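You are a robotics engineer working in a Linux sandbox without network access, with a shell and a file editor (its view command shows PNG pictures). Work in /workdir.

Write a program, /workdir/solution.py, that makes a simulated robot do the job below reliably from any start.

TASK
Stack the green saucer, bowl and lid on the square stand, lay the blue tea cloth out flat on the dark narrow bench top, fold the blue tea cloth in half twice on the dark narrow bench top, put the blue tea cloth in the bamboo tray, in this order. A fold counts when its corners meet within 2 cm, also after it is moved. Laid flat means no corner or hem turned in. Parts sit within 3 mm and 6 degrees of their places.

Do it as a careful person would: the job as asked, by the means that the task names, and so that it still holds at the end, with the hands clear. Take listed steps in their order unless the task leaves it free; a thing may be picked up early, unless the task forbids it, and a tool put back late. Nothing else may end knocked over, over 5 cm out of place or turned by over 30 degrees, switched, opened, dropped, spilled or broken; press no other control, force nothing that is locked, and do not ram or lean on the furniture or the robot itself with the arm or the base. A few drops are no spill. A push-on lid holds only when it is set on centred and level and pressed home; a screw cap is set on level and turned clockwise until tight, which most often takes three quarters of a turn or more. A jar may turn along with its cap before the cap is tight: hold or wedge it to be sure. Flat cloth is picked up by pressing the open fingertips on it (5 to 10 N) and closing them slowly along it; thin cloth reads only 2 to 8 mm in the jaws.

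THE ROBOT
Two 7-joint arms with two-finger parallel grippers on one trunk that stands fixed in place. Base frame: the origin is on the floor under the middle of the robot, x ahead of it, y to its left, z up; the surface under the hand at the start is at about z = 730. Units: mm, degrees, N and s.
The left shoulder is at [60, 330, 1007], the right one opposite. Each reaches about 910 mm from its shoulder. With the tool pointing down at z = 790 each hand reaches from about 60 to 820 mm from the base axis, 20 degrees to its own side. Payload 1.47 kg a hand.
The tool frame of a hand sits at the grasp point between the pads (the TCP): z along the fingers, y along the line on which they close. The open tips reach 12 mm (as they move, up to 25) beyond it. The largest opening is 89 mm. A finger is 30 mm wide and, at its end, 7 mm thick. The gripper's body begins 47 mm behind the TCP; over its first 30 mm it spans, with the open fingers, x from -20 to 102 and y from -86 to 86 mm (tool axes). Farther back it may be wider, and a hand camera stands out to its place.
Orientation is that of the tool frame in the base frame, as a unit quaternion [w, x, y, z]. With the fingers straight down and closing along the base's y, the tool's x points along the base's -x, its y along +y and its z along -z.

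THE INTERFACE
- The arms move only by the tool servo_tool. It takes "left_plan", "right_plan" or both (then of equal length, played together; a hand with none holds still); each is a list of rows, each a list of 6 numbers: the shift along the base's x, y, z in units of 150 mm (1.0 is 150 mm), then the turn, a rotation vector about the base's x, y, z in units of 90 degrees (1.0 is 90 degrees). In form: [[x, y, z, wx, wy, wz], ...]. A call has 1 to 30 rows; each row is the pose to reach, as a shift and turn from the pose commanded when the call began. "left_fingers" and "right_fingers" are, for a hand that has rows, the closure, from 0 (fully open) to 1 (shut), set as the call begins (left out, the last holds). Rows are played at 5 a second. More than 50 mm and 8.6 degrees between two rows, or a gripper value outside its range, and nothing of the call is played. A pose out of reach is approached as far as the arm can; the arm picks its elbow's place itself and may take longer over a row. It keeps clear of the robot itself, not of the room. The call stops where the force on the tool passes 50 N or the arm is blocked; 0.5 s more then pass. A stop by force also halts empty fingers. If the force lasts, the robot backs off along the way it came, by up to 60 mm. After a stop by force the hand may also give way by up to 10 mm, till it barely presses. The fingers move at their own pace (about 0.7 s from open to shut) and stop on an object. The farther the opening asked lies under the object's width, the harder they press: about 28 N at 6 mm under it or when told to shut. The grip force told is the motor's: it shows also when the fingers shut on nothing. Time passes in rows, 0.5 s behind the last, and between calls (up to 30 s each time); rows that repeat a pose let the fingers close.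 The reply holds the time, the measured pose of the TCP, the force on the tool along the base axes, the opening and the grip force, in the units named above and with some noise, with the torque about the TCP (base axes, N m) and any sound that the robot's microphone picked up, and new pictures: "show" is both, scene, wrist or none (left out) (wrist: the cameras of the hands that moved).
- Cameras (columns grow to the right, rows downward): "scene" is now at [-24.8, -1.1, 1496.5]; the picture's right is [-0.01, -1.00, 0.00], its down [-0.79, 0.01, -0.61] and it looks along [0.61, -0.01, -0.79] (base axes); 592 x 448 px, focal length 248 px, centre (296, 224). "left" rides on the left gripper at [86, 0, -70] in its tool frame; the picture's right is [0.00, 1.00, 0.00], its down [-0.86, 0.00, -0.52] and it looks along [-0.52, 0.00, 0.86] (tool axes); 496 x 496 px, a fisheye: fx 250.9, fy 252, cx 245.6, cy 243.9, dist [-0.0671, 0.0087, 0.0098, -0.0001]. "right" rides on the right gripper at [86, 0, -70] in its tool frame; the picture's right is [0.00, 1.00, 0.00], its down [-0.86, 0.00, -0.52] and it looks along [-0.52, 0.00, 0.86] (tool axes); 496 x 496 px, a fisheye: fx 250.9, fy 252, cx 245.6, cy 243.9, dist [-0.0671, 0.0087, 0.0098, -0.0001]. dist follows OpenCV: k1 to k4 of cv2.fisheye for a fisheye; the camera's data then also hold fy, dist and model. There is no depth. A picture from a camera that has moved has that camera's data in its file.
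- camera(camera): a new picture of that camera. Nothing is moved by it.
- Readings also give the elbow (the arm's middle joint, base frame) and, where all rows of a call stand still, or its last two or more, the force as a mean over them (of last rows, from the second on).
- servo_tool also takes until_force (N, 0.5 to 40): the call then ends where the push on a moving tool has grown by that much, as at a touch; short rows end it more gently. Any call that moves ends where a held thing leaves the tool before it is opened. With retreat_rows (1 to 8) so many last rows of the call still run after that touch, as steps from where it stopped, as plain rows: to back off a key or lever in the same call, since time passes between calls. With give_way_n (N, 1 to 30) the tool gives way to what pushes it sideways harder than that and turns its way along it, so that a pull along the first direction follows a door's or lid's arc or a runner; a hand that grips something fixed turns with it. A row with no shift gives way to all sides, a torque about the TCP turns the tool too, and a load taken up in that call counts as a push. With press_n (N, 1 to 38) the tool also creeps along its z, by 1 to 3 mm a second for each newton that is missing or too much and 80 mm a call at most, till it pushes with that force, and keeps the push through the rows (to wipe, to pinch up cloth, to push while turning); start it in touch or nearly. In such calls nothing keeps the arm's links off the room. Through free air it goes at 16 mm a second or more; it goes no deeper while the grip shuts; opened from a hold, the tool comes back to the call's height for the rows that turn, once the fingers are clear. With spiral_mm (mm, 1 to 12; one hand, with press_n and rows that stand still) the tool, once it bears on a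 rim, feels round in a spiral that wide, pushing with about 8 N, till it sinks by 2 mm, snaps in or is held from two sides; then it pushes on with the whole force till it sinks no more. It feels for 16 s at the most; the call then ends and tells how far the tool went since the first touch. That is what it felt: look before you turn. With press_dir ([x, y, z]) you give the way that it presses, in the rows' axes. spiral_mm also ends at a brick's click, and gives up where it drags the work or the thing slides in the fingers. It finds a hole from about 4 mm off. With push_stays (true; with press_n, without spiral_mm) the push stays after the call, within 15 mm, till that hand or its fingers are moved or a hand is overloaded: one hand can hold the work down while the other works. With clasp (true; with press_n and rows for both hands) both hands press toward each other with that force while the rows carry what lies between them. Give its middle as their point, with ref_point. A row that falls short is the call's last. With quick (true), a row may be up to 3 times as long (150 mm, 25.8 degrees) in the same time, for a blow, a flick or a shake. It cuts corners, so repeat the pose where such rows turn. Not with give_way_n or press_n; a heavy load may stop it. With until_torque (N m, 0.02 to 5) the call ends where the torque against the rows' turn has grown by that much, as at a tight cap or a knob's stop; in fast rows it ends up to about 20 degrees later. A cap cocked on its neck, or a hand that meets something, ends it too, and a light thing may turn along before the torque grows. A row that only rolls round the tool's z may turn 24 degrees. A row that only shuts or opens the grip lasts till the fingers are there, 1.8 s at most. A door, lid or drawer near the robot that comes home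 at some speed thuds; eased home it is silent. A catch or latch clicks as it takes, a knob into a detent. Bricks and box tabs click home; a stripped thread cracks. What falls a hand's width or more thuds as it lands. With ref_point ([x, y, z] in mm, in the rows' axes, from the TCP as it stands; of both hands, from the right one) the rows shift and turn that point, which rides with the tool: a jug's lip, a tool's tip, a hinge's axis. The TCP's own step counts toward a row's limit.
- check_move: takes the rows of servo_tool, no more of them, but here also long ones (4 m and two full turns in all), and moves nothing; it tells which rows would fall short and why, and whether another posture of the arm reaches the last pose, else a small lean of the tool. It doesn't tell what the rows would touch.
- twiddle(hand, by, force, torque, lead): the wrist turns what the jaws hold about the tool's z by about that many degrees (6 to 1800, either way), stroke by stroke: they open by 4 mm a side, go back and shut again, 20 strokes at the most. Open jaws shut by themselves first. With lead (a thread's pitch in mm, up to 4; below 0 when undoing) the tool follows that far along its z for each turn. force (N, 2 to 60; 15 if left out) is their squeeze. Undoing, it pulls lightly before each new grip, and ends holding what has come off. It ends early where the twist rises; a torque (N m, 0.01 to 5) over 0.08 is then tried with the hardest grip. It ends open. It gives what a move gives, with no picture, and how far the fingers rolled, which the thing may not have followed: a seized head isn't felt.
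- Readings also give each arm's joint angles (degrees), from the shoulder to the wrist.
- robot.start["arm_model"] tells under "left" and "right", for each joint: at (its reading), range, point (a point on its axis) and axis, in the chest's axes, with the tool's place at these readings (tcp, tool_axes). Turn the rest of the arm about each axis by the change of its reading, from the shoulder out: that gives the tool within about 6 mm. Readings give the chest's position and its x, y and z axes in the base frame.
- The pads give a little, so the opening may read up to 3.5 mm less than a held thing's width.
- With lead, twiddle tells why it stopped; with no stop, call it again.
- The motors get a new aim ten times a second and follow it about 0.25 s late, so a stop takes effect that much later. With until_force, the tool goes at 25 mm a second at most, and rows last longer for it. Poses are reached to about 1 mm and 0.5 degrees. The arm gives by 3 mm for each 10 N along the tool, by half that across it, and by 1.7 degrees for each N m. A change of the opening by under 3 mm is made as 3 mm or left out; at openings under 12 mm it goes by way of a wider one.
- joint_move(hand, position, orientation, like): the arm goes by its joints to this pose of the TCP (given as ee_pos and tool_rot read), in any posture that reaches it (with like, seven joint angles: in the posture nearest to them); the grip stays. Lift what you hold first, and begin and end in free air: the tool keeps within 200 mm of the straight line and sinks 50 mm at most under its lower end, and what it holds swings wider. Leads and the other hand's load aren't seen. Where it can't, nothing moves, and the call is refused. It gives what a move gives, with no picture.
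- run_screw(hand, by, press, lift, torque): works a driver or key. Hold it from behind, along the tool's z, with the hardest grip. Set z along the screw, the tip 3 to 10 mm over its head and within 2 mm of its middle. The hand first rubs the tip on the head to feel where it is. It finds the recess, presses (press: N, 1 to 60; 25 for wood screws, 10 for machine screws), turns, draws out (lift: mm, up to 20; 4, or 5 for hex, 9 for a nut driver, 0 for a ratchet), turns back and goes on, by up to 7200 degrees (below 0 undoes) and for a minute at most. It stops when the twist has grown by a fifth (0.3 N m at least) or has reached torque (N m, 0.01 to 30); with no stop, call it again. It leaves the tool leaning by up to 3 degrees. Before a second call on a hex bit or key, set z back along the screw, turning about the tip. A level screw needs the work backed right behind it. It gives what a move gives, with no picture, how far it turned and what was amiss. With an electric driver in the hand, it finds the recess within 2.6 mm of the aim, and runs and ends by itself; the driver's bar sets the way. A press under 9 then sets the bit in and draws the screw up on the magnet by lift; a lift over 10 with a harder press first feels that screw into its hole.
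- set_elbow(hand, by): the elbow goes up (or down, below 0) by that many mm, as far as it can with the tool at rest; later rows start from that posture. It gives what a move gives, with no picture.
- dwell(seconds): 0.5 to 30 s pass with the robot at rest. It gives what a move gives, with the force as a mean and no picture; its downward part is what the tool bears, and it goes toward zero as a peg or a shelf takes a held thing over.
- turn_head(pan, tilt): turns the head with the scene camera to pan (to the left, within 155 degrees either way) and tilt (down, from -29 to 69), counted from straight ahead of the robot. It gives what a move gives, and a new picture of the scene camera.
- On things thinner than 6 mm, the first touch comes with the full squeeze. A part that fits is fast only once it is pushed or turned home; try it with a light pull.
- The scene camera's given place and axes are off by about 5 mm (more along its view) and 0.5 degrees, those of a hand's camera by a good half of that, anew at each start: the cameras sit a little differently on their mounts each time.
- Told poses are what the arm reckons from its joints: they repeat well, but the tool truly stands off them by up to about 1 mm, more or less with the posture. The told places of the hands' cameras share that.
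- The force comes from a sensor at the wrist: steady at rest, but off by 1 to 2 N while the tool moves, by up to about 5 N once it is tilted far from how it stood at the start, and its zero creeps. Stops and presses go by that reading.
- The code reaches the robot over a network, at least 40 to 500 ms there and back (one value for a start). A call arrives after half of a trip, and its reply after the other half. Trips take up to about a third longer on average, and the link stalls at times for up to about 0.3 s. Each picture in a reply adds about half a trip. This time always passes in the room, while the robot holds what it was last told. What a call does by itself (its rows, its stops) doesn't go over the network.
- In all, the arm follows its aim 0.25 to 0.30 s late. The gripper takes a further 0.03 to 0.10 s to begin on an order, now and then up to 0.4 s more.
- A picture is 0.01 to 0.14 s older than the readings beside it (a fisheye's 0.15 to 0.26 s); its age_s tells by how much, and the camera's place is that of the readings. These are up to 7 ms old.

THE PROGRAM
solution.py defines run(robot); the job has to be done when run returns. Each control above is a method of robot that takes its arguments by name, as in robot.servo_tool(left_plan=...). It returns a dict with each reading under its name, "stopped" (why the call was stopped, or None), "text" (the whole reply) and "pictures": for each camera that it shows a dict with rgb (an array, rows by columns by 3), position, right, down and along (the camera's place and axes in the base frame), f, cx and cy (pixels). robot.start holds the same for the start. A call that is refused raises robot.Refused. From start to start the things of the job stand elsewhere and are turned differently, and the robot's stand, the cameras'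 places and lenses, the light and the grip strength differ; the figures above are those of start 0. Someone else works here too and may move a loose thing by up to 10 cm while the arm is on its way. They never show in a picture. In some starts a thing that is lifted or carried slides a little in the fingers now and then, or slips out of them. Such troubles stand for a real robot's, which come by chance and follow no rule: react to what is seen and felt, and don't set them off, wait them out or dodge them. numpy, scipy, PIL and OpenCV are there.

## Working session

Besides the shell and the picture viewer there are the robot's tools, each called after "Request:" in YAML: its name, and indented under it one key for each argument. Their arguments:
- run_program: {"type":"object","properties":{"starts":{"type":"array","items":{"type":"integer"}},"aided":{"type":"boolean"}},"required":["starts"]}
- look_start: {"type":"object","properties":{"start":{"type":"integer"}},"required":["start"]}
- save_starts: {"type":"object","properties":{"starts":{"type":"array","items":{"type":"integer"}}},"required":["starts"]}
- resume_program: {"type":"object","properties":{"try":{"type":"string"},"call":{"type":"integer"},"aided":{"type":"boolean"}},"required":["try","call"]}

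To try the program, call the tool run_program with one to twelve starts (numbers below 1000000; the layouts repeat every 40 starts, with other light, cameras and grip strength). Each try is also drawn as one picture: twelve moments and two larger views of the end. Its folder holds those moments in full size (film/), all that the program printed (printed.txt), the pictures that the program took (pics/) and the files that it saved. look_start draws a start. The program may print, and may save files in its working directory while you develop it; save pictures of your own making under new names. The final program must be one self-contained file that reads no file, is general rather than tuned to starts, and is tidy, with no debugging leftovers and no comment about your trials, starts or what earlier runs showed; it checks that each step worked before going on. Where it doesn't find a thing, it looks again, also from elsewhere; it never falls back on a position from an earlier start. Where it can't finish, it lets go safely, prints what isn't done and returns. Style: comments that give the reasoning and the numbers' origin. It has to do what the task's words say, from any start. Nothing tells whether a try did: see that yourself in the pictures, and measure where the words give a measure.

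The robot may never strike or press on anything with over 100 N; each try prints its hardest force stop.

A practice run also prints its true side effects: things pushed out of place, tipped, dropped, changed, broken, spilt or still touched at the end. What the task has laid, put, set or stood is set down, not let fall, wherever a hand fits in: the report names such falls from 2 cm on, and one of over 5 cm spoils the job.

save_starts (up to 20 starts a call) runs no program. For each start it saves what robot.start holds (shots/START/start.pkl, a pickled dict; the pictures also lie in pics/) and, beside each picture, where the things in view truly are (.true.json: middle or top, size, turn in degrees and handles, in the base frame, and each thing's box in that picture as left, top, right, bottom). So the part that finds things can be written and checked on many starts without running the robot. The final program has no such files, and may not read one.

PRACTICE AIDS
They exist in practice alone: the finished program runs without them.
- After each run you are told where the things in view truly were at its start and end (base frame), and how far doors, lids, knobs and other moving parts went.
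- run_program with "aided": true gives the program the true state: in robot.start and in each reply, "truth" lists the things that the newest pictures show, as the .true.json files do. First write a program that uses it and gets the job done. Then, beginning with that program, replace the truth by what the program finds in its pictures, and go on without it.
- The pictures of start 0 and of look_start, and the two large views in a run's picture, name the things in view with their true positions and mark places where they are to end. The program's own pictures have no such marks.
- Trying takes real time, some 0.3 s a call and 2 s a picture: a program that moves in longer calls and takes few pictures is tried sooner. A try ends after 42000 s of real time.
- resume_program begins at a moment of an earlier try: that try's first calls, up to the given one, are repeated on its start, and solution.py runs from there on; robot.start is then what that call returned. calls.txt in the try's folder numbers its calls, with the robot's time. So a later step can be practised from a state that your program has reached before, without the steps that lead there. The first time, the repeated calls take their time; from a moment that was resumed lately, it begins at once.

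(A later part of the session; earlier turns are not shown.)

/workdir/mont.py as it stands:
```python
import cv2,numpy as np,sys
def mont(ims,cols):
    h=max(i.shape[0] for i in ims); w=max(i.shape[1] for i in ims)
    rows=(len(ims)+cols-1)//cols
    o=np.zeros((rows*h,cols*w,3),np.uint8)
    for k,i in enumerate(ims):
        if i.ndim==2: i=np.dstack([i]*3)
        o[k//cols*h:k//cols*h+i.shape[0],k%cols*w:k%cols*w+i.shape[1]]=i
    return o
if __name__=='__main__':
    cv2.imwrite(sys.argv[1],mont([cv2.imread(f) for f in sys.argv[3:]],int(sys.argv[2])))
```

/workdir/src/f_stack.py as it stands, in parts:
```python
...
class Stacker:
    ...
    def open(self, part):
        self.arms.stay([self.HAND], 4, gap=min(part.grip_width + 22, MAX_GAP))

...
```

```bash
cd /workdir; cat sm.py dl.sh hv.py hg.py pv.py; ls runs | tail -20; ls runs/067_start4; nproc
```

```text
# sm.py [run number]: one line a try
import sys,glob,re
n=sys.argv[1] if len(sys.argv)>1 else sorted(glob.glob('runs/*_start*'))[-1][5:8]
for d in sorted(glob.glob('runs/%s_start*'%n),key=lambda d:int(d.split('start')[1])):
    o=[]; last=''
    try: lines=open(d+'/dev.txt').read().split('\n')
    except FileNotFoundError: print(d,'no log'); continue
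    on=False
    for l in lines:
        if l.startswith('STACKED'): on=True; m=re.search(r'#(\d+) edge (\d+) lane (\S+) (\S+)',l); o.append('#%s e%s w%d'%(m[1],m[2],float(m[4])-float(m[3])))
        if not on: continue
        m=re.match(r' #(\d+) (\S+) +gap (\S+) (\S+)',l)
        if m:
            q=re.search(r'(PAIRS \d+ \d+|SPREAD \d+)',l); op=re.search(r'top(\d+) op([\d.]+)',l)
            if m[2].startswith('see'): o.append(q[1].replace('PAIRS ','P').replace('SPREAD ','S').replace(' ','/') if q else op[2][1:] if op and op[2][0]=='0' else '1.' if op else 'see')
            elif m[2]=='shut': o.append('g'+m[4])
            elif m[2]=='END': o.append('END#%s %s'%(m[1],l.split('stack')[-1] if 'stack' in l else l.split()[-1]))
        elif l.startswith('  take'): o.append('LAY')
        elif l.startswith('  fetch'): o.append('fetch')
        elif l.startswith('  pull'): o.append('pull')
        elif l.startswith('  shake'): o.append('shake')
        elif l.startswith('   pushed'): o.append(l.strip())
        elif l.startswith('   heights'): o.append('h%d'%max(map(float,re.findall(r'[\d.]+',l))))
        elif l.startswith('  !!'): o.append('<'+l[5:30]+'>')
    print(d[5:].replace('_start',':'),' '.join(o),'|',open(d+'/printed.txt').read().strip().split('\n')[-1][:40])
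#!/bin/bash
# dev.txt of the newest N runs, from the stack on
for d in $(ls -d runs/*_start* | sort -V | tail -${1:-1}); do echo "== $d"; sed -n '/^STACKED/,$p' $d/dev.txt | head -${2:-45} | cut -c1-190; done
# hv.py cols size run:call ... : raw close crops of cloth looks (call 0 = first look), true corners marked
import sys,pickle,cv2,numpy as np,glob
from mont import mont
exec(''.join(open(f).read() for f in sorted(glob.glob('src/[a-d]_*.py'))))
cols,size=map(int,sys.argv[1:3]); ims=[]
for a in sys.argv[3:]:
    r,s,*ns=a.split(':'); L=[l for l in pickle.load(open('runs/%s_start%s/log.pkl'%(r,s),'rb')) if 'see' in l]
    for l in ([L[int(n)] for n in ns] if ns else L):
        v=View(next(iter(l['pictures'].values()))); v.place=v.place+l['offset']
        t=l['truth'].get('blue tea cloth'); cl=find_cloth(v,l['truth']['dark narrow bench top']['top'][0]+222 if 'dark narrow bench top' in l['truth'] else v.place[0]+250)
        c=cl.middle; half=170; g=at_height(grid(c,half,2*half/size),731)[::-1,::-1]
        im=np.stack([v.sample(v.rgb[...,k],g) for k in(2,1,0)],-1).clip(0,255).astype(np.uint8).copy()
        px=lambda p:tuple(int(x) for x in ((c[1]+half-p[1])*size/2/half,(c[0]+half-p[0])*size/2/half))
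        if t:
            for i,p in enumerate(np.array(t['own_corners'],float)):
                q=v.place+(p-v.place)*(731-v.place[2])/(p[2]-v.place[2]); cv2.circle(im,px(q),3,(0,0,255),-1); cv2.putText(im,'%d'%i+('^%d'%(p[2]-730) if p[2]>738 else ''),px(q),0,.4,(0,255,255),1)
        for tip in cl.tips(): cv2.circle(im,px(tip.place),int(3+8*tip.likeness),(0,255,0) if tip.likeness>.6 else (255,255,0),1)
        cv2.putText(im,'%s:%s #%d'%(r,s,l['n']),(3,13),0,.45,(255,255,255),1); ims.append(cv2.resize(im,(size,size)))
cv2.imwrite('v/a.png',mont(ims,cols))
# hg.py cols size half run:start:look ... : top views with a mm grid
import sys,pickle,cv2,numpy as np,glob
from mont import mont
exec(''.join(open(f).read() for f in sorted(glob.glob('src/[a-d]_*.py'))))
def load(a):
    r,s,n=a.split(':'); l=[l for l in pickle.load(open('runs/%s_start%s/log.pkl'%(r,s),'rb')) if 'see' in l][int(n)]
    v=View(next(iter(l['pictures'].values()))); v.place=v.place+l['offset']
    return l,v,find_cloth(v,l['truth']['dark narrow bench top']['top'][0]+222 if 'dark narrow bench top' in l['truth'] else v.place[0]+250)
def top(v,c,half,size):
    g=at_height(grid(c,half,2*half/size),731)[::-1,::-1]
    im=np.stack([v.sample(v.rgb[...,k],g) for k in(2,1,0)],-1).clip(0,255).astype(np.uint8).copy()
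    return im,lambda p:tuple(int(x) for x in ((c[1]+half-p[1])*size/2/half,(c[0]+half-p[0])*size/2/half))
if __name__=='__main__':
    cols,size,half=map(int,sys.argv[1:4]); ims=[]
    for a in sys.argv[4:]:
        l,v,cl=load(a); c=cl.middle; im,px=top(v,c,half,size)
        for x in range(int(c[0]-half)//20*20,int(c[0]+half),20):
            cv2.putText(im,str(x),(2,px((x,0))[1]+3),0,.33,(0,255,255),1)
            for y in range(int(c[1]-half)//20*20,int(c[1]+half),20):
                cv2.circle(im,px((x,y)),1,(0,255,255),-1); cv2.putText(im,str(y),(px((x,y))[0]-8,size-3),0,.3,(0,255,255),1)
        for i,p in enumerate(np.array(l['truth']['blue tea cloth']['own_corners'],float)):
            q=v.place+(p-v.place)*(731-v.place[2])/(p[2]-v.place[2]); cv2.circle(im,px(q),3,(0,0,255),-1); cv2.putText(im,str(i),px(q),0,.5,(0,0,255),2)
        ims.append(cv2.resize(im,(size,size)))
    cv2.imwrite('v/a.png',mont(ims,cols))
# pv.py run cols size call...: wrist pictures of these calls
import sys,pickle,cv2,numpy as np
from mont import mont
d=sys.argv[1]; cols,size=map(int,sys.argv[2:4]); ns=list(map(int,sys.argv[4:]))
L={l['n']:l for l in pickle.load(open('runs/%s/log.pkl'%d,'rb'))}
ims=[]
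for n in ns:
    k=min(L,key=lambda k:abs(k-n)); im=np.array(next(iter(L[k]['pictures'].values()))['rgb'])[20:320,96:396,::-1]
    im=cv2.resize(im,(size,size),interpolation=cv2.INTER_CUBIC); cv2.putText(im,str(k),(4,16),0,.5,(0,255,255),1); ims.append(im)
cv2.imwrite('v/a.png',mont(ims,cols))
065_start12
065_start46
065_start47
065_start48
065_start52
065_start6
065_start7
065_start8
066_start12
066_start6
066_start7
066_start8
067_start1
067_start12
067_start2
067_start27
067_start4
067_start6
067_start7
067_start8
calls.txt
dev.txt
film
film.png
log.pkl
pics
printed.txt
solution.py
states.pkl
2
```

```bash
cd /workdir; for s in 12 7 6 8 2; do echo "== $s"; sed -n '/heights/,$p' runs/067_start$s/dev.txt | tail -22 | cut -c1-170; done
```

```text
== 12
   heights [3. 1. 3. 2.]
 #313 pinched gap 1.9 1.9 | 798,-152,3 556,-144,1 561,127,1 802,125,1 top15 op0.88 L 242 271 241 277 D 366 365 
 #314 up      gap 1.9 1.9 | 667,-144,49 619,-133,57 627,120,48 645,125,43 top179 op0.11 PAIRS 19 50 
 #316 drawn   gap 1.9 1.9 | 459,-149,1 461,-146,3 453,123,2 451,125,1 top22 op0.48 PAIRS 3 4 
 #322 see     gap 27.0 27.0 | 458,-149,1 460,-146,3 453,123,2 451,125,1 top24 op0.50 PAIRS 3 4 | d 149 132 w 286 288 dent 8.5
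  !! SPOILT
 #324 END     gap 39.9 39.9 | 458,-149,1 460,-146,3 453,123,2 451,125,1 top24 op0.50 PAIRS 3 4 stack 1.0/0 1.0/0 1.0/0 real 1280
== 7
   heights [ 3.  1.  6. 11.]
 #257 pinched gap 2.0 2.3 | 624,125,1 580,-147,1 344,-106,1 387,156,14 top20 op0.88 L 276 240 266 239 D 363 359 
 #258 up      gap 2.0 2.3 | 466,159,50 450,-113,47 450,-113,50 447,149,48 top184 op0.08 PAIRS 3 22 
 #260 drawn   gap 2.0 2.3 | 354,160,1 353,-116,1 356,-115,2 354,150,13 top24 op0.49 PAIRS 3 16 
 #266 see     gap 26.8 27.2 | 354,160,1 353,-116,1 355,-115,2 353,150,13 top13 op0.50 PAIRS 2 16 | d 146 143 w 284 280 dent 6.3
   over 88.0 yaw -1.6
 #275 see     gap 26.8 69.9 | 563,75,1 290,77,-2 292,74,-1 553,76,13 top13 op0.50 PAIRS 4 16 | d 260 257 w 144 145 dent 4.4
   over 15.6 yaw -0.4
 #281 up11    gap 26.8 86.1 | 563,75,1 291,76,1 295,74,2 553,76,13 top14 op0.50 PAIRS 5 16 
 #288 shut    gap 26.8 2.9 | 563,75,1 292,74,11 295,74,10 553,76,13 top18 op0.49 PAIRS 3 16 
 #290 over    gap 26.8 2.3 | 563,75,1 533,61,33 547,70,21 553,75,16 top33 op0.26 SPREAD 46.0 
 #295 see     gap 26.8 39.6 | 563,75,1 551,75,5 554,72,6 557,77,3 top18 op0.26 SPREAD 12.6 | d 146 143 w 150 142 dent 3.3
 #307 see     gap 26.8 69.9 | 428,43,1 430,31,5 432,35,6 427,36,3 top16 op0.26 SPREAD 12.8 | d 143 144 w 144 141 dent 4.1
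   out of tray 229
 #316 shut    gap 26.8 1.6 | 426,55,1 430,36,5 431,47,8 425,49,4 top22 op0.26 SPREAD 19.8 
 #317 in      gap 26.8 1.6 | 434,-190,6 437,-214,9 442,-197,13 434,-195,11 top28 op0.26 SPREAD 24.4 
 #321 see     gap 26.8 23.7 | 434,-192,6 437,-216,9 442,-200,13 433,-198,10 top26 op0.26 SPREAD 24.4 | d 141 143 w 151 142 dent 3.7
   out of tray -8
 #326 END     gap 26.8 23.7 | 434,-192,6 437,-216,9 442,-200,13 433,-198,10 top26 op0.26 SPREAD 24.4 stack 0.0/0 1.0/0 2.2/0 real 1388
== 6
   heights [14.  7.  5.  6.]
 #264 see     gap 0.0 0.0 | 500,-124,8 524,148,3 798,130,1 772,-142,11 top11 op0.99 L 273 275 273 273 D 392 382 | d 279 276 w 276 279 dent 4.2
 #276 see     gap 0.0 0.0 | 501,-125,7 521,147,3 796,128,1 775,-145,11 top11 op0.99 L 273 276 274 275 D 389 387 | d 279 278 w 277 281 dent 4.6
   heights [8. 5. 6. 6.]
 #287 pinched gap 2.3 2.3 | 518,-127,6 539,147,3 781,130,1 759,-144,11 top19 op0.89 L 275 243 275 242 D 368 365 
 #288 up      gap 2.3 2.3 | 602,-120,46 613,151,44 623,154,44 620,-119,45 top183 op0.08 PAIRS 10 18 
 #290 drawn   gap 2.3 2.3 | 448,-121,13 446,151,4 445,155,2 446,-121,1 top24 op0.50 PAIRS 5 12 
 #296 see     gap 27.3 27.3 | 448,-120,13 446,151,4 445,155,2 446,-121,1 top13 op0.51 PAIRS 5 12 | d 142 142 w 281 277 dent 4.3
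   over 95.5 yaw 0.7
 #304 see     gap 27.3 69.7 | 394,81,13 663,67,4 667,68,2 393,83,-1 top13 op0.51 PAIRS 5 14 | d 271 265 w 141 142 dent 3.9
   over 14.2 yaw -3.2
 #310 up12    gap 27.3 86.8 | 396,81,15 663,67,4 667,68,2 393,82,0 top15 op0.51 PAIRS 5 15 
 #317 shut    gap 27.3 3.9 | 394,80,20 660,67,4 664,67,2 389,80,-2 top20 op0.50 PAIRS 4 23 
 #319 over    gap 27.3 2.1 | 666,60,12 661,66,4 664,67,2 649,64,28 top29 op0.26 SPREAD 30.2 
 #324 see     gap 27.3 40.0 | 666,64,2 661,66,2 664,67,1 658,66,14 top14 op0.26 SPREAD 14.6 | d 142 141 w 147 141 dent 3.7
 #336 see     gap 27.3 69.9 | 525,47,2 524,42,2 523,45,1 523,39,13 top13 op0.26 SPREAD 13.7 | d 140 146 w 141 139 dent 4.3
   out of tray 220
 #345 shut    gap 27.3 3.1 | 527,37,3 524,40,2 523,45,2 526,30,14 top25 op0.24 SPREAD 19.4 
 #346 in      gap 27.3 3.1 | 537,-210,8 533,-193,9 531,-190,7 536,-218,21 top30 op0.26 SPREAD 31.7 
 #350 see     gap 27.3 23.9 | 537,-210,8 533,-193,9 531,-189,7 536,-217,21 top25 op0.28 SPREAD 31.7 | d 139 142 w 149 152 dent 4.1
   out of tray -6
 #355 END     gap 27.3 23.9 | 537,-210,8 533,-193,9 531,-189,7 536,-217,21 top25 op0.28 SPREAD 31.7 stack 1.4/0 1.0/0 2.0/0 real 1442
== 8
   heights [5. 4. 2. 5.]
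 #323 pinched gap 1.9 1.9 | 374,-94,2 436,174,2 668,123,1 609,-147,4 top17 op0.88 L 275 238 276 241 D 365 365 
 #324 up      gap 1.9 1.9 | 478,-137,47 495,133,46 499,138,47 488,-136,45 top183 op0.08 PAIRS 6 10 
 #326 drawn   gap 1.9 1.9 | 354,-138,5 356,138,3 356,140,1 353,-138,1 top23 op0.50 PAIRS 3 4 
 #332 see     gap 26.9 26.9 | 354,-138,5 356,137,3 355,140,1 353,-138,1 top14 op0.51 PAIRS 4 4 | d 144 147 w 287 285 dent 6.3
   over 85.7 yaw -0.1
 #340 see     gap 26.9 70.1 | 288,62,5 562,48,3 565,49,1 288,63,0 top14 op0.50 PAIRS 4 5 | d 265 259 w 147 142 dent 7.1
   over 12.8 yaw -3.1
 #346 up11    gap 26.9 87.0 | 289,61,9 562,48,3 565,49,1 289,62,4 top19 op0.50 PAIRS 4 5 
 #353 shut    gap 26.9 1.9 | 296,61,19 560,48,3 563,49,1 290,59,10 top24 op0.49 PAIRS 4 11 
 #355 over    gap 26.9 1.9 | 564,32,20 565,46,3 568,47,1 536,46,31 top31 op0.24 SPREAD 43.9 
 #360 see     gap 26.9 40.0 | 589,39,1 565,46,2 568,47,1 574,49,9 top20 op0.27 SPREAD 25.0 | d 154 147 w 151 143 dent 8.0
  !! SPOILT
 #362 END     gap 40.0 40.0 | 589,39,1 565,46,2 568,47,1 574,49,9 top20 op0.27 SPREAD 25.0 stack 1.0/0 2.2/0 2.2/0 real 1381
== 2
   heights [4. 2. 2. 1.]
 #249 pinched gap 2.1 2.1 | 443,176,1 685,188,1 704,-86,1 465,-95,1 top14 op0.89 L 242 275 239 272 D 370 358 
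 #250 up      gap 2.1 2.1 | 534,182,45 537,176,47 542,-97,50 543,-87,49 top183 op0.10 PAIRS 7 10 
 #252 drawn   gap 2.1 2.1 | 451,184,2 453,177,1 457,-97,1 455,-87,1 top25 op0.49 PAIRS 7 10 
 #258 see     gap 26.8 27.2 | 451,184,2 453,177,1 457,-97,1 455,-87,1 top14 op0.50 PAIRS 7 10 | d 142 142 w 288 284 dent 8.8
   over 87.9 yaw 1.5
 #266 see     gap 26.8 69.9 | 673,98,2 667,96,1 395,112,1 405,113,1 top14 op0.50 PAIRS 6 10 | d 274 269 w 141 140 dent 3.3
   over 7.0 yaw -4.2
 #274 see     gap 26.8 69.5 | 667,104,2 661,102,1 389,106,1 399,108,1 top14 op0.50 PAIRS 6 10 | d 268 267 w 142 139 dent 2.8
   over 11.1 yaw -1.7
 #280 up9     gap 26.8 88.0 | 667,104,2 661,102,1 388,104,3 398,106,2 top17 op0.50 PAIRS 6 10 
 #287 shut    gap 26.8 7.6 | 665,104,2 659,102,1 386,105,8 395,107,4 top14 op0.49 PAIRS 6 10 
 #290 over    gap 26.8 2.1 | 665,104,2 659,102,1 651,95,33 650,100,23 top33 op0.24 SPREAD 35.2 
 #295 see     gap 26.8 40.1 | 665,104,1 659,103,0 672,98,13 668,100,12 top24 op0.25 SPREAD 19.1 | d 149 146 w 149 139 dent 6.0
 #307 see     gap 26.8 69.9 | 525,91,1 528,85,0 531,98,13 529,95,12 top24 op0.26 SPREAD 18.6 | d 139 145 w 146 145 dent 8.8
   out of tray 228
 #316 shut    gap 26.8 2.9 | 524,97,1 526,91,0 529,104,12 527,101,11 top24 op0.25 SPREAD 17.9 
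 #317 in      gap 26.8 2.9 | 536,-140,7 538,-144,6 540,-138,16 538,-140,15 top28 op0.25 SPREAD 11.8 
 #321 see     gap 26.8 23.9 | 536,-140,7 538,-144,6 540,-137,16 538,-140,16 top28 op0.26 SPREAD 12.4 | d 140 142 w 143 144 dent 8.8
   out of tray -10
 #326 END     gap 26.8 23.9 | 536,-140,7 538,-144,6 540,-137,16 538,-140,16 top28 op0.26 SPREAD 12.4 stack 1.0/0 1.4/0 1.4/3 real 1178
```

```bash
cd /workdir; cat > ft.py <<'E'
# ft.py runs...: signed offsets of the top half against the bottom half through fold 2 and the way to the tray
import sys,glob,re,numpy as np
def corners(l):
    m=re.findall(r'(-?\d+),(-?\d+),(-?\d+)',l); return np.array(m,float) if len(m)==4 else None
for d in sorted(sum((glob.glob('runs/%s_start*'%n) for n in sys.argv[1:]),[])):
    try: L=open(d+'/dev.txt').read().split('\n')
    except FileNotFoundError: continue
    o=[]; top=None; ax=0
    for l in L:
        m=re.match(r' #(\d+) (\S+)',l); C=corners(l)
        if not m or C is None: continue
        t=m[2]
        if re.match(r'up-?\d',t): top=np.argsort(C[:,0])[:2]; bot=np.argsort(C[:,0])[2:]; ax=0; o.append('|'+t); n=0; continue
        if top is None or t in('END',): continue
        if 'SPREAD' not in l or t=='over': continue
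        n+=1
        if n==2: ax=1
        off=(C[top].mean(0)-C[bot].mean(0))
        o.append('%s%+.0f,%+.0f(%s)'%('' if t=='see' else t+':',off[ax],off[1-ax],l.split('SPREAD')[1].split()[0][:-2]))
    if o: print(d[5:],' '.join(o))
E
python3 ft.py 04? 05? 06? | cut -c1-200
```

```text
067_start2 |up9 +8,-4(19) +8,+4(18) shut:+8,+3(17) in:+3,+2(11) +4,+2(12)
067_start6 |up12 -0,-2(14) -0,+0(13) shut:-9,+3(19) in:-22,+4(31) -22,+4(31)
067_start7 |up11 -8,-2(12) -6,+4(12) shut:-10,+5(19) in:-13,+6(24) -13,+6(24)
067_start8 |up11 +15,-2(25)
```

```bash
cd /workdir; grep -l "SPREAD" runs/*/dev.txt | tr '\n' ' '; for d in $(grep -l "SPREAD" runs/*/dev.txt | tail -12 | head -8); do echo "== $d"; grep -E "SPREAD|PAIRS" $d | tail -9 | cut -c1-130; done; ls dev
```

```text
runs/044_start5/dev.txt runs/046_start5/dev.txt runs/048_start5/dev.txt runs/049_start5/dev.txt runs/050_start5/dev.txt runs/051_start5/dev.txt runs/052_start5/dev.txt runs/053_start5/dev.txt runs/054_start5/dev.txt runs/055_start5/dev.txt runs/058_start5/dev.txt runs/059_start0/dev.txt runs/062_start2/dev.txt runs/062_start8/dev.txt runs/067_start2/dev.txt runs/067_start6/dev.txt runs/067_start7/dev.txt runs/067_start8/dev.txt == runs/052_start5/dev.txt
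 #127 stage   gap 26.9 14.1 | 393,-58,1 397,-57,4 390,-55,3 381,-49,1 top21 op0.24 SPREAD 18.1 F10
 #128 stage   gap 26.9 6.4 | 393,-58,1 399,-55,4 392,-55,3 381,-49,1 top23 op0.23 SPREAD 19.2 F9
 #130 pinched gap 26.9 6.1 | 393,-58,1 399,-55,5 392,-55,3 381,-49,1 top23 op0.23 SPREAD 19.4 
 #131 curve   gap 26.9 3.2 | 425,-11,1 431,-20,5 430,-12,3 435,1,1 top26 op0.23 SPREAD 21.7 
 #135 in      gap 26.9 3.2 | 464,-199,6 445,-209,24 443,-203,21 447,-201,1 top38 op0.21 SPREAD 28.0 
 #138 stage   gap 26.9 14.4 | 465,-198,8 443,-209,26 443,-204,24 446,-198,5 top34 op0.22 SPREAD 30.5 F10
 #139 stage   gap 26.9 30.4 | 466,-199,10 443,-207,26 443,-203,24 446,-197,6 top33 op0.23 SPREAD 29.1 F9
 #140 stage   gap 26.9 50.6 | 467,-200,9 441,-202,22 442,-200,21 447,-196,3 top32 op0.23 SPREAD 29.1 F10
 #143 see     gap 26.9 49.6 | 467,-200,10 440,-202,21 442,-200,19 447,-196,3 top31 op0.24 SPREAD 29.2 | d 143 129 w 134 144 dent 6
== runs/053_start5/dev.txt
 #121 see     gap 26.9 26.2 | 388,-56,1 381,-59,4 378,-56,3 376,-47,1 top15 op0.26 SPREAD 15.0 | d 146 142 w 147 143 dent 4.4
 #125 -10,1   gap 26.9 39.7 | 387,-56,1 380,-59,4 377,-56,3 375,-47,1 top15 op0.26 SPREAD 15.0 
 #127 -20,12  gap 26.9 39.7 | 386,-56,1 379,-59,4 376,-56,3 374,-47,1 top27 op0.25 SPREAD 15.0 
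 #129 -34,25  gap 26.9 39.7 | 386,-56,1 379,-59,4 376,-56,3 374,-47,1 top39 op0.23 SPREAD 15.0 
 #131 -46,30  gap 26.9 39.7 | 386,-56,1 379,-59,4 376,-56,3 374,-47,1 top41 op0.22 SPREAD 15.0 
 #133 -56,4   gap 26.9 39.7 | 386,-56,1 378,-58,4 376,-56,3 374,-47,1 top31 op0.21 SPREAD 15.0 
 #135 shut    gap 26.9 0.0 | 391,-57,1 382,-59,4 380,-56,3 378,-47,1 top29 op0.21 SPREAD 16.4 
 #137 up      gap 26.9 0.0 | 391,-57,1 382,-59,4 380,-56,3 378,-47,1 top17 op0.26 SPREAD 16.4 
== runs/054_start5/dev.txt
 #121 see     gap 26.9 26.2 | 388,-56,1 381,-59,4 378,-56,3 376,-47,1 top15 op0.26 SPREAD 15.0 | d 146 142 w 147 143 dent 4.4
 #125 -10,1   gap 26.9 39.7 | 388,-56,1 380,-59,4 378,-56,3 375,-47,1 top15 op0.26 SPREAD 15.8 
 #127 -18,9   gap 26.9 39.7 | 386,-56,1 379,-59,4 376,-56,3 374,-47,1 top23 op0.25 SPREAD 15.0 
 #129 -23,1   gap 26.9 39.7 | 377,-56,1 369,-59,4 367,-56,3 365,-47,1 top16 op0.26 SPREAD 15.0 
 #131 -30,7   gap 26.9 39.7 | 372,-56,1 365,-59,4 362,-56,3 360,-47,1 top22 op0.26 SPREAD 15.0 
 #133 -35,1   gap 26.9 39.7 | 364,-56,1 357,-59,4 354,-56,3 352,-47,1 top16 op0.26 SPREAD 15.0 
 #135 shut    gap 26.9 3.2 | 362,-58,1 358,-60,4 354,-57,3 351,-48,1 top14 op0.27 SPREAD 14.9 
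 #137 up      gap 26.9 2.9 | 451,-57,27 420,-56,26 433,-52,19 452,-46,19 top162 op0.06 SPREAD 34.2 
== runs/055_start5/dev.txt
 #99 see     gap 26.9 26.9 | 350,-140,6 352,134,3 353,137,1 350,-140,3 top6 op0.53 PAIRS 3 4 | d 142 141 w 280 279 dent 5.6
 #111 pinched gap 26.9 2.6 | 347,-93,5 354,94,3 356,108,2 350,-101,3 top41 op0.38 PAIRS 9 14 
 #112 up      gap 26.9 2.6 | 426,62,20 437,88,17 437,85,2 435,77,3 top152 op0.08 SPREAD 31.2 
 #113 drawn   gap 26.9 2.6 | 425,37,1 433,45,5 436,59,1 446,58,1 top43 op0.24 SPREAD 29.7 
 #117 see     gap 26.9 26.2 | 425,37,1 433,46,5 436,60,1 446,58,1 top28 op0.26 SPREAD 29.7 | d 142 146 w 155 140 dent 10.3
 #121 under   gap 26.9 39.7 | 423,43,1 431,52,4 434,66,1 445,64,1 top28 op0.25 SPREAD 30.4 
 #123 shut    gap 26.9 2.6 | 424,46,1 430,55,4 435,68,1 445,67,1 top27 op0.25 SPREAD 29.7 
 #125 in      gap 26.9 2.6 | 429,-204,6 435,-202,9 441,-188,6 450,-188,6 top30 op0.26 SPREAD 26.4 
 #130 see     gap 26.9 24.3 | 429,-204,6 435,-201,9 441,-188,6 450,-188,6 top27 op0.27 SPREAD 26.4 | d 142 142 w 149 141 dent 10.7
== runs/058_start5/dev.txt
 #100 see     gap 26.9 26.9 | 350,-140,6 352,134,3 353,137,1 350,-140,3 top6 op0.53 PAIRS 3 4 | d 144 142 w 283 282 dent 4.5
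 #108 see     gap 26.9 70.1 | 282,48,2 555,60,3 558,60,1 282,47,1 top6 op0.51 PAIRS 1 4 | d 258 266 w 143 142 dent 3.6
 #116 see     gap 26.9 70.1 | 286,53,4 558,56,3 562,55,1 286,53,2 top6 op0.50 PAIRS 2 5 | d 261 266 w 143 142 dent 3.5
 #120 under11 gap 26.9 70.1 | 286,53,4 558,56,3 562,55,1 286,53,2 top6 op0.50 PAIRS 2 5 
 #122 up      gap 26.9 70.4 | 288,53,8 558,56,3 562,55,1 288,53,7 top18 op0.49 PAIRS 1 5 
 #128 shut    gap 26.9 2.6 | 293,53,15 558,56,3 561,55,1 289,50,8 top22 op0.48 PAIRS 4 9 
 #130 top     gap 26.9 1.9 | 420,56,124 558,56,3 561,55,1 412,56,123 top129 op0.30 PAIRS 4 8 
 #132 over    gap 26.9 1.9 | 567,52,19 558,56,3 561,55,1 558,56,19 top34 op0.25 SPREAD 19.2 
 #138 see     gap 26.9 40.0 | 571,57,1 558,56,1 561,55,1 561,61,2 top19 op0.26 SPREAD 13.0 | d 146 142 w 148 142 dent 4.5
== runs/059_start0/dev.txt
 #184 see     gap 27.2 70.0 | 384,90,2 648,73,20 664,79,1 388,90,1 top20 op0.51 PAIRS 4 26 | d 262 255 w 144 143 dent 3.1
 #195 shut9   gap 27.2 2.4 | 394,91,22 648,73,20 664,79,1 392,89,14 top25 op0.50 PAIRS 8 26 
 #197 over    gap 27.2 2.0 | 664,74,26 653,79,3 664,80,1 653,74,25 top30 op0.25 SPREAD 27.1 
 #202 see     gap 27.2 40.0 | 673,77,1 653,79,2 664,80,1 662,81,2 top20 op0.26 SPREAD 20.1 | d 150 144 w 152 142 dent 3.6
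 #214 see     gap 27.2 70.0 | 530,54,1 531,33,2 529,45,1 527,41,2 top21 op0.26 SPREAD 21.0 | d 144 147 w 148 141 dent 4.5
 #223 shut    gap 27.2 10.0 | 529,61,1 530,41,2 528,52,1 526,48,2 top24 op0.26 SPREAD 20.0 
 #224 in      gap 27.2 10.0 | 539,-186,6 536,-202,7 535,-192,6 534,-201,7 top26 op0.26 SPREAD 16.3 
 #228 see     gap 27.2 24.0 | 539,-186,6 536,-202,7 535,-192,6 534,-201,7 top24 op0.26 SPREAD 16.3 | d 143 143 w 148 138 dent 5.8
 #233 END     gap 88.8 88.8 | 539,-186,6 536,-202,7 535,-192,6 534,-201,7 top24 op0.26 SPREAD 16.3 stack 0.0/0 1.0/0 2.2/0 real 70
== runs/062_start2/dev.txt
 #112 see     gap 39.5 40.5 | 524,68,3 687,110,1 639,98,13 635,71,11 top47 op0.22 PAIRS 27 51 | d 24 229 w 262 139 dent 48.9
 #121 see     gap 39.5 40.5 | 452,53,3 621,116,1 573,97,4 569,69,2 top43 op0.24 PAIRS 28 52 | d 86 213 w 184 148 dent 32.5
 #128 pinched gap 2.5 40.5 | 465,64,9 622,116,1 573,97,2 569,70,3 top43 op0.23 PAIRS 27 53 
 #135 see     gap 39.5 40.5 | 616,46,3 630,25,1 553,-2,13 569,17,16 top54 op0.28 SPREAD 82.5 | d 169 158 w 181 186 dent 39.3
 #137 END     gap 39.5 40.5 | 616,46,3 630,25,1 553,-2,13 569,17,16 top54 op0.28 SPREAD 82.5 stack 1.0/0 1.0/0 1.0/0 real 394
== runs/062_start8/dev.txt
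 #102 see     gap 40.0 39.7 | 503,-21,9 524,71,2 551,-30,3 535,7,1 top52 op0.19 PAIRS 40 43 | d 156 147 w 85 154 dent 39.1
 #110 see     gap 40.0 39.7 | 499,-17,2 524,71,2 552,-30,1 531,3,1 top49 op0.20 PAIRS 38 39 | d 144 146 w 94 150 dent 39.4
 #117 pinched gap 2.9 39.7 | 494,-3,1 522,57,1 552,-30,1 532,2,1 top50 op0.18 SPREAD 92.0 
 #125 see     gap 39.7 39.7 | 540,-26,9 486,-12,14 541,30,7 475,-33,1 top48 op0.25 SPREAD 91.4 | d 68 212 w 170 169 dent 29.1
 #134 see     gap 39.7 39.7 | 446,-41,9 394,-30,13 449,16,3 403,-40,1 top43 op0.24 SPREAD 72.5 | d 66 197 w 163 173 dent 31.3
 #141 pinched gap 3.5 39.7 | 444,-45,10 393,-22,7 440,19,7 401,-42,1 top44 op0.22 SPREAD 72.6 
 #148 see     gap 40.0 39.7 | 479,-66,1 486,-64,40 523,-42,21 449,-27,39 top64 op0.16 SPREAD 77.6 | d 187 85 w 124 114 dent 32.3
 #150 END     gap 40.0 39.7 | 479,-66,1 486,-64,40 523,-42,21 449,-27,39 top64 op0.16 SPREAD 77.6 stack 1.4/0 1.0/0 1.0/0 real 510
base0.py
c1.py
c2.py
c3.py
c4.py
c5.py
c6.py
c7.py
c8.py
c9.py
e1.py
e10.py
e11.py
e12.py
e13.py
e14.py
e15.py
e16.py
e17.py
e18.py
e19.py
e2.py
e3.py
e4.py
e5.py
e6.py
e7.py
e8.py
e9.py
f1.py
f10.py
f11.py
f2.py
f3.py
f4.py
f5.py
f6.py
f7.py
f8.py
f9.py
full.py
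i1.py
k1.py
n1.py
n2.py
n3.py
old_fold_pleat.py
s1.py
```

```bash
cd /workdir; python3 hv.py 3 400 067:12:-1 067:2:-6 067:8:-3 067:8:-1 067:7:-3 067:6:-3
```

```text
(no output)
```

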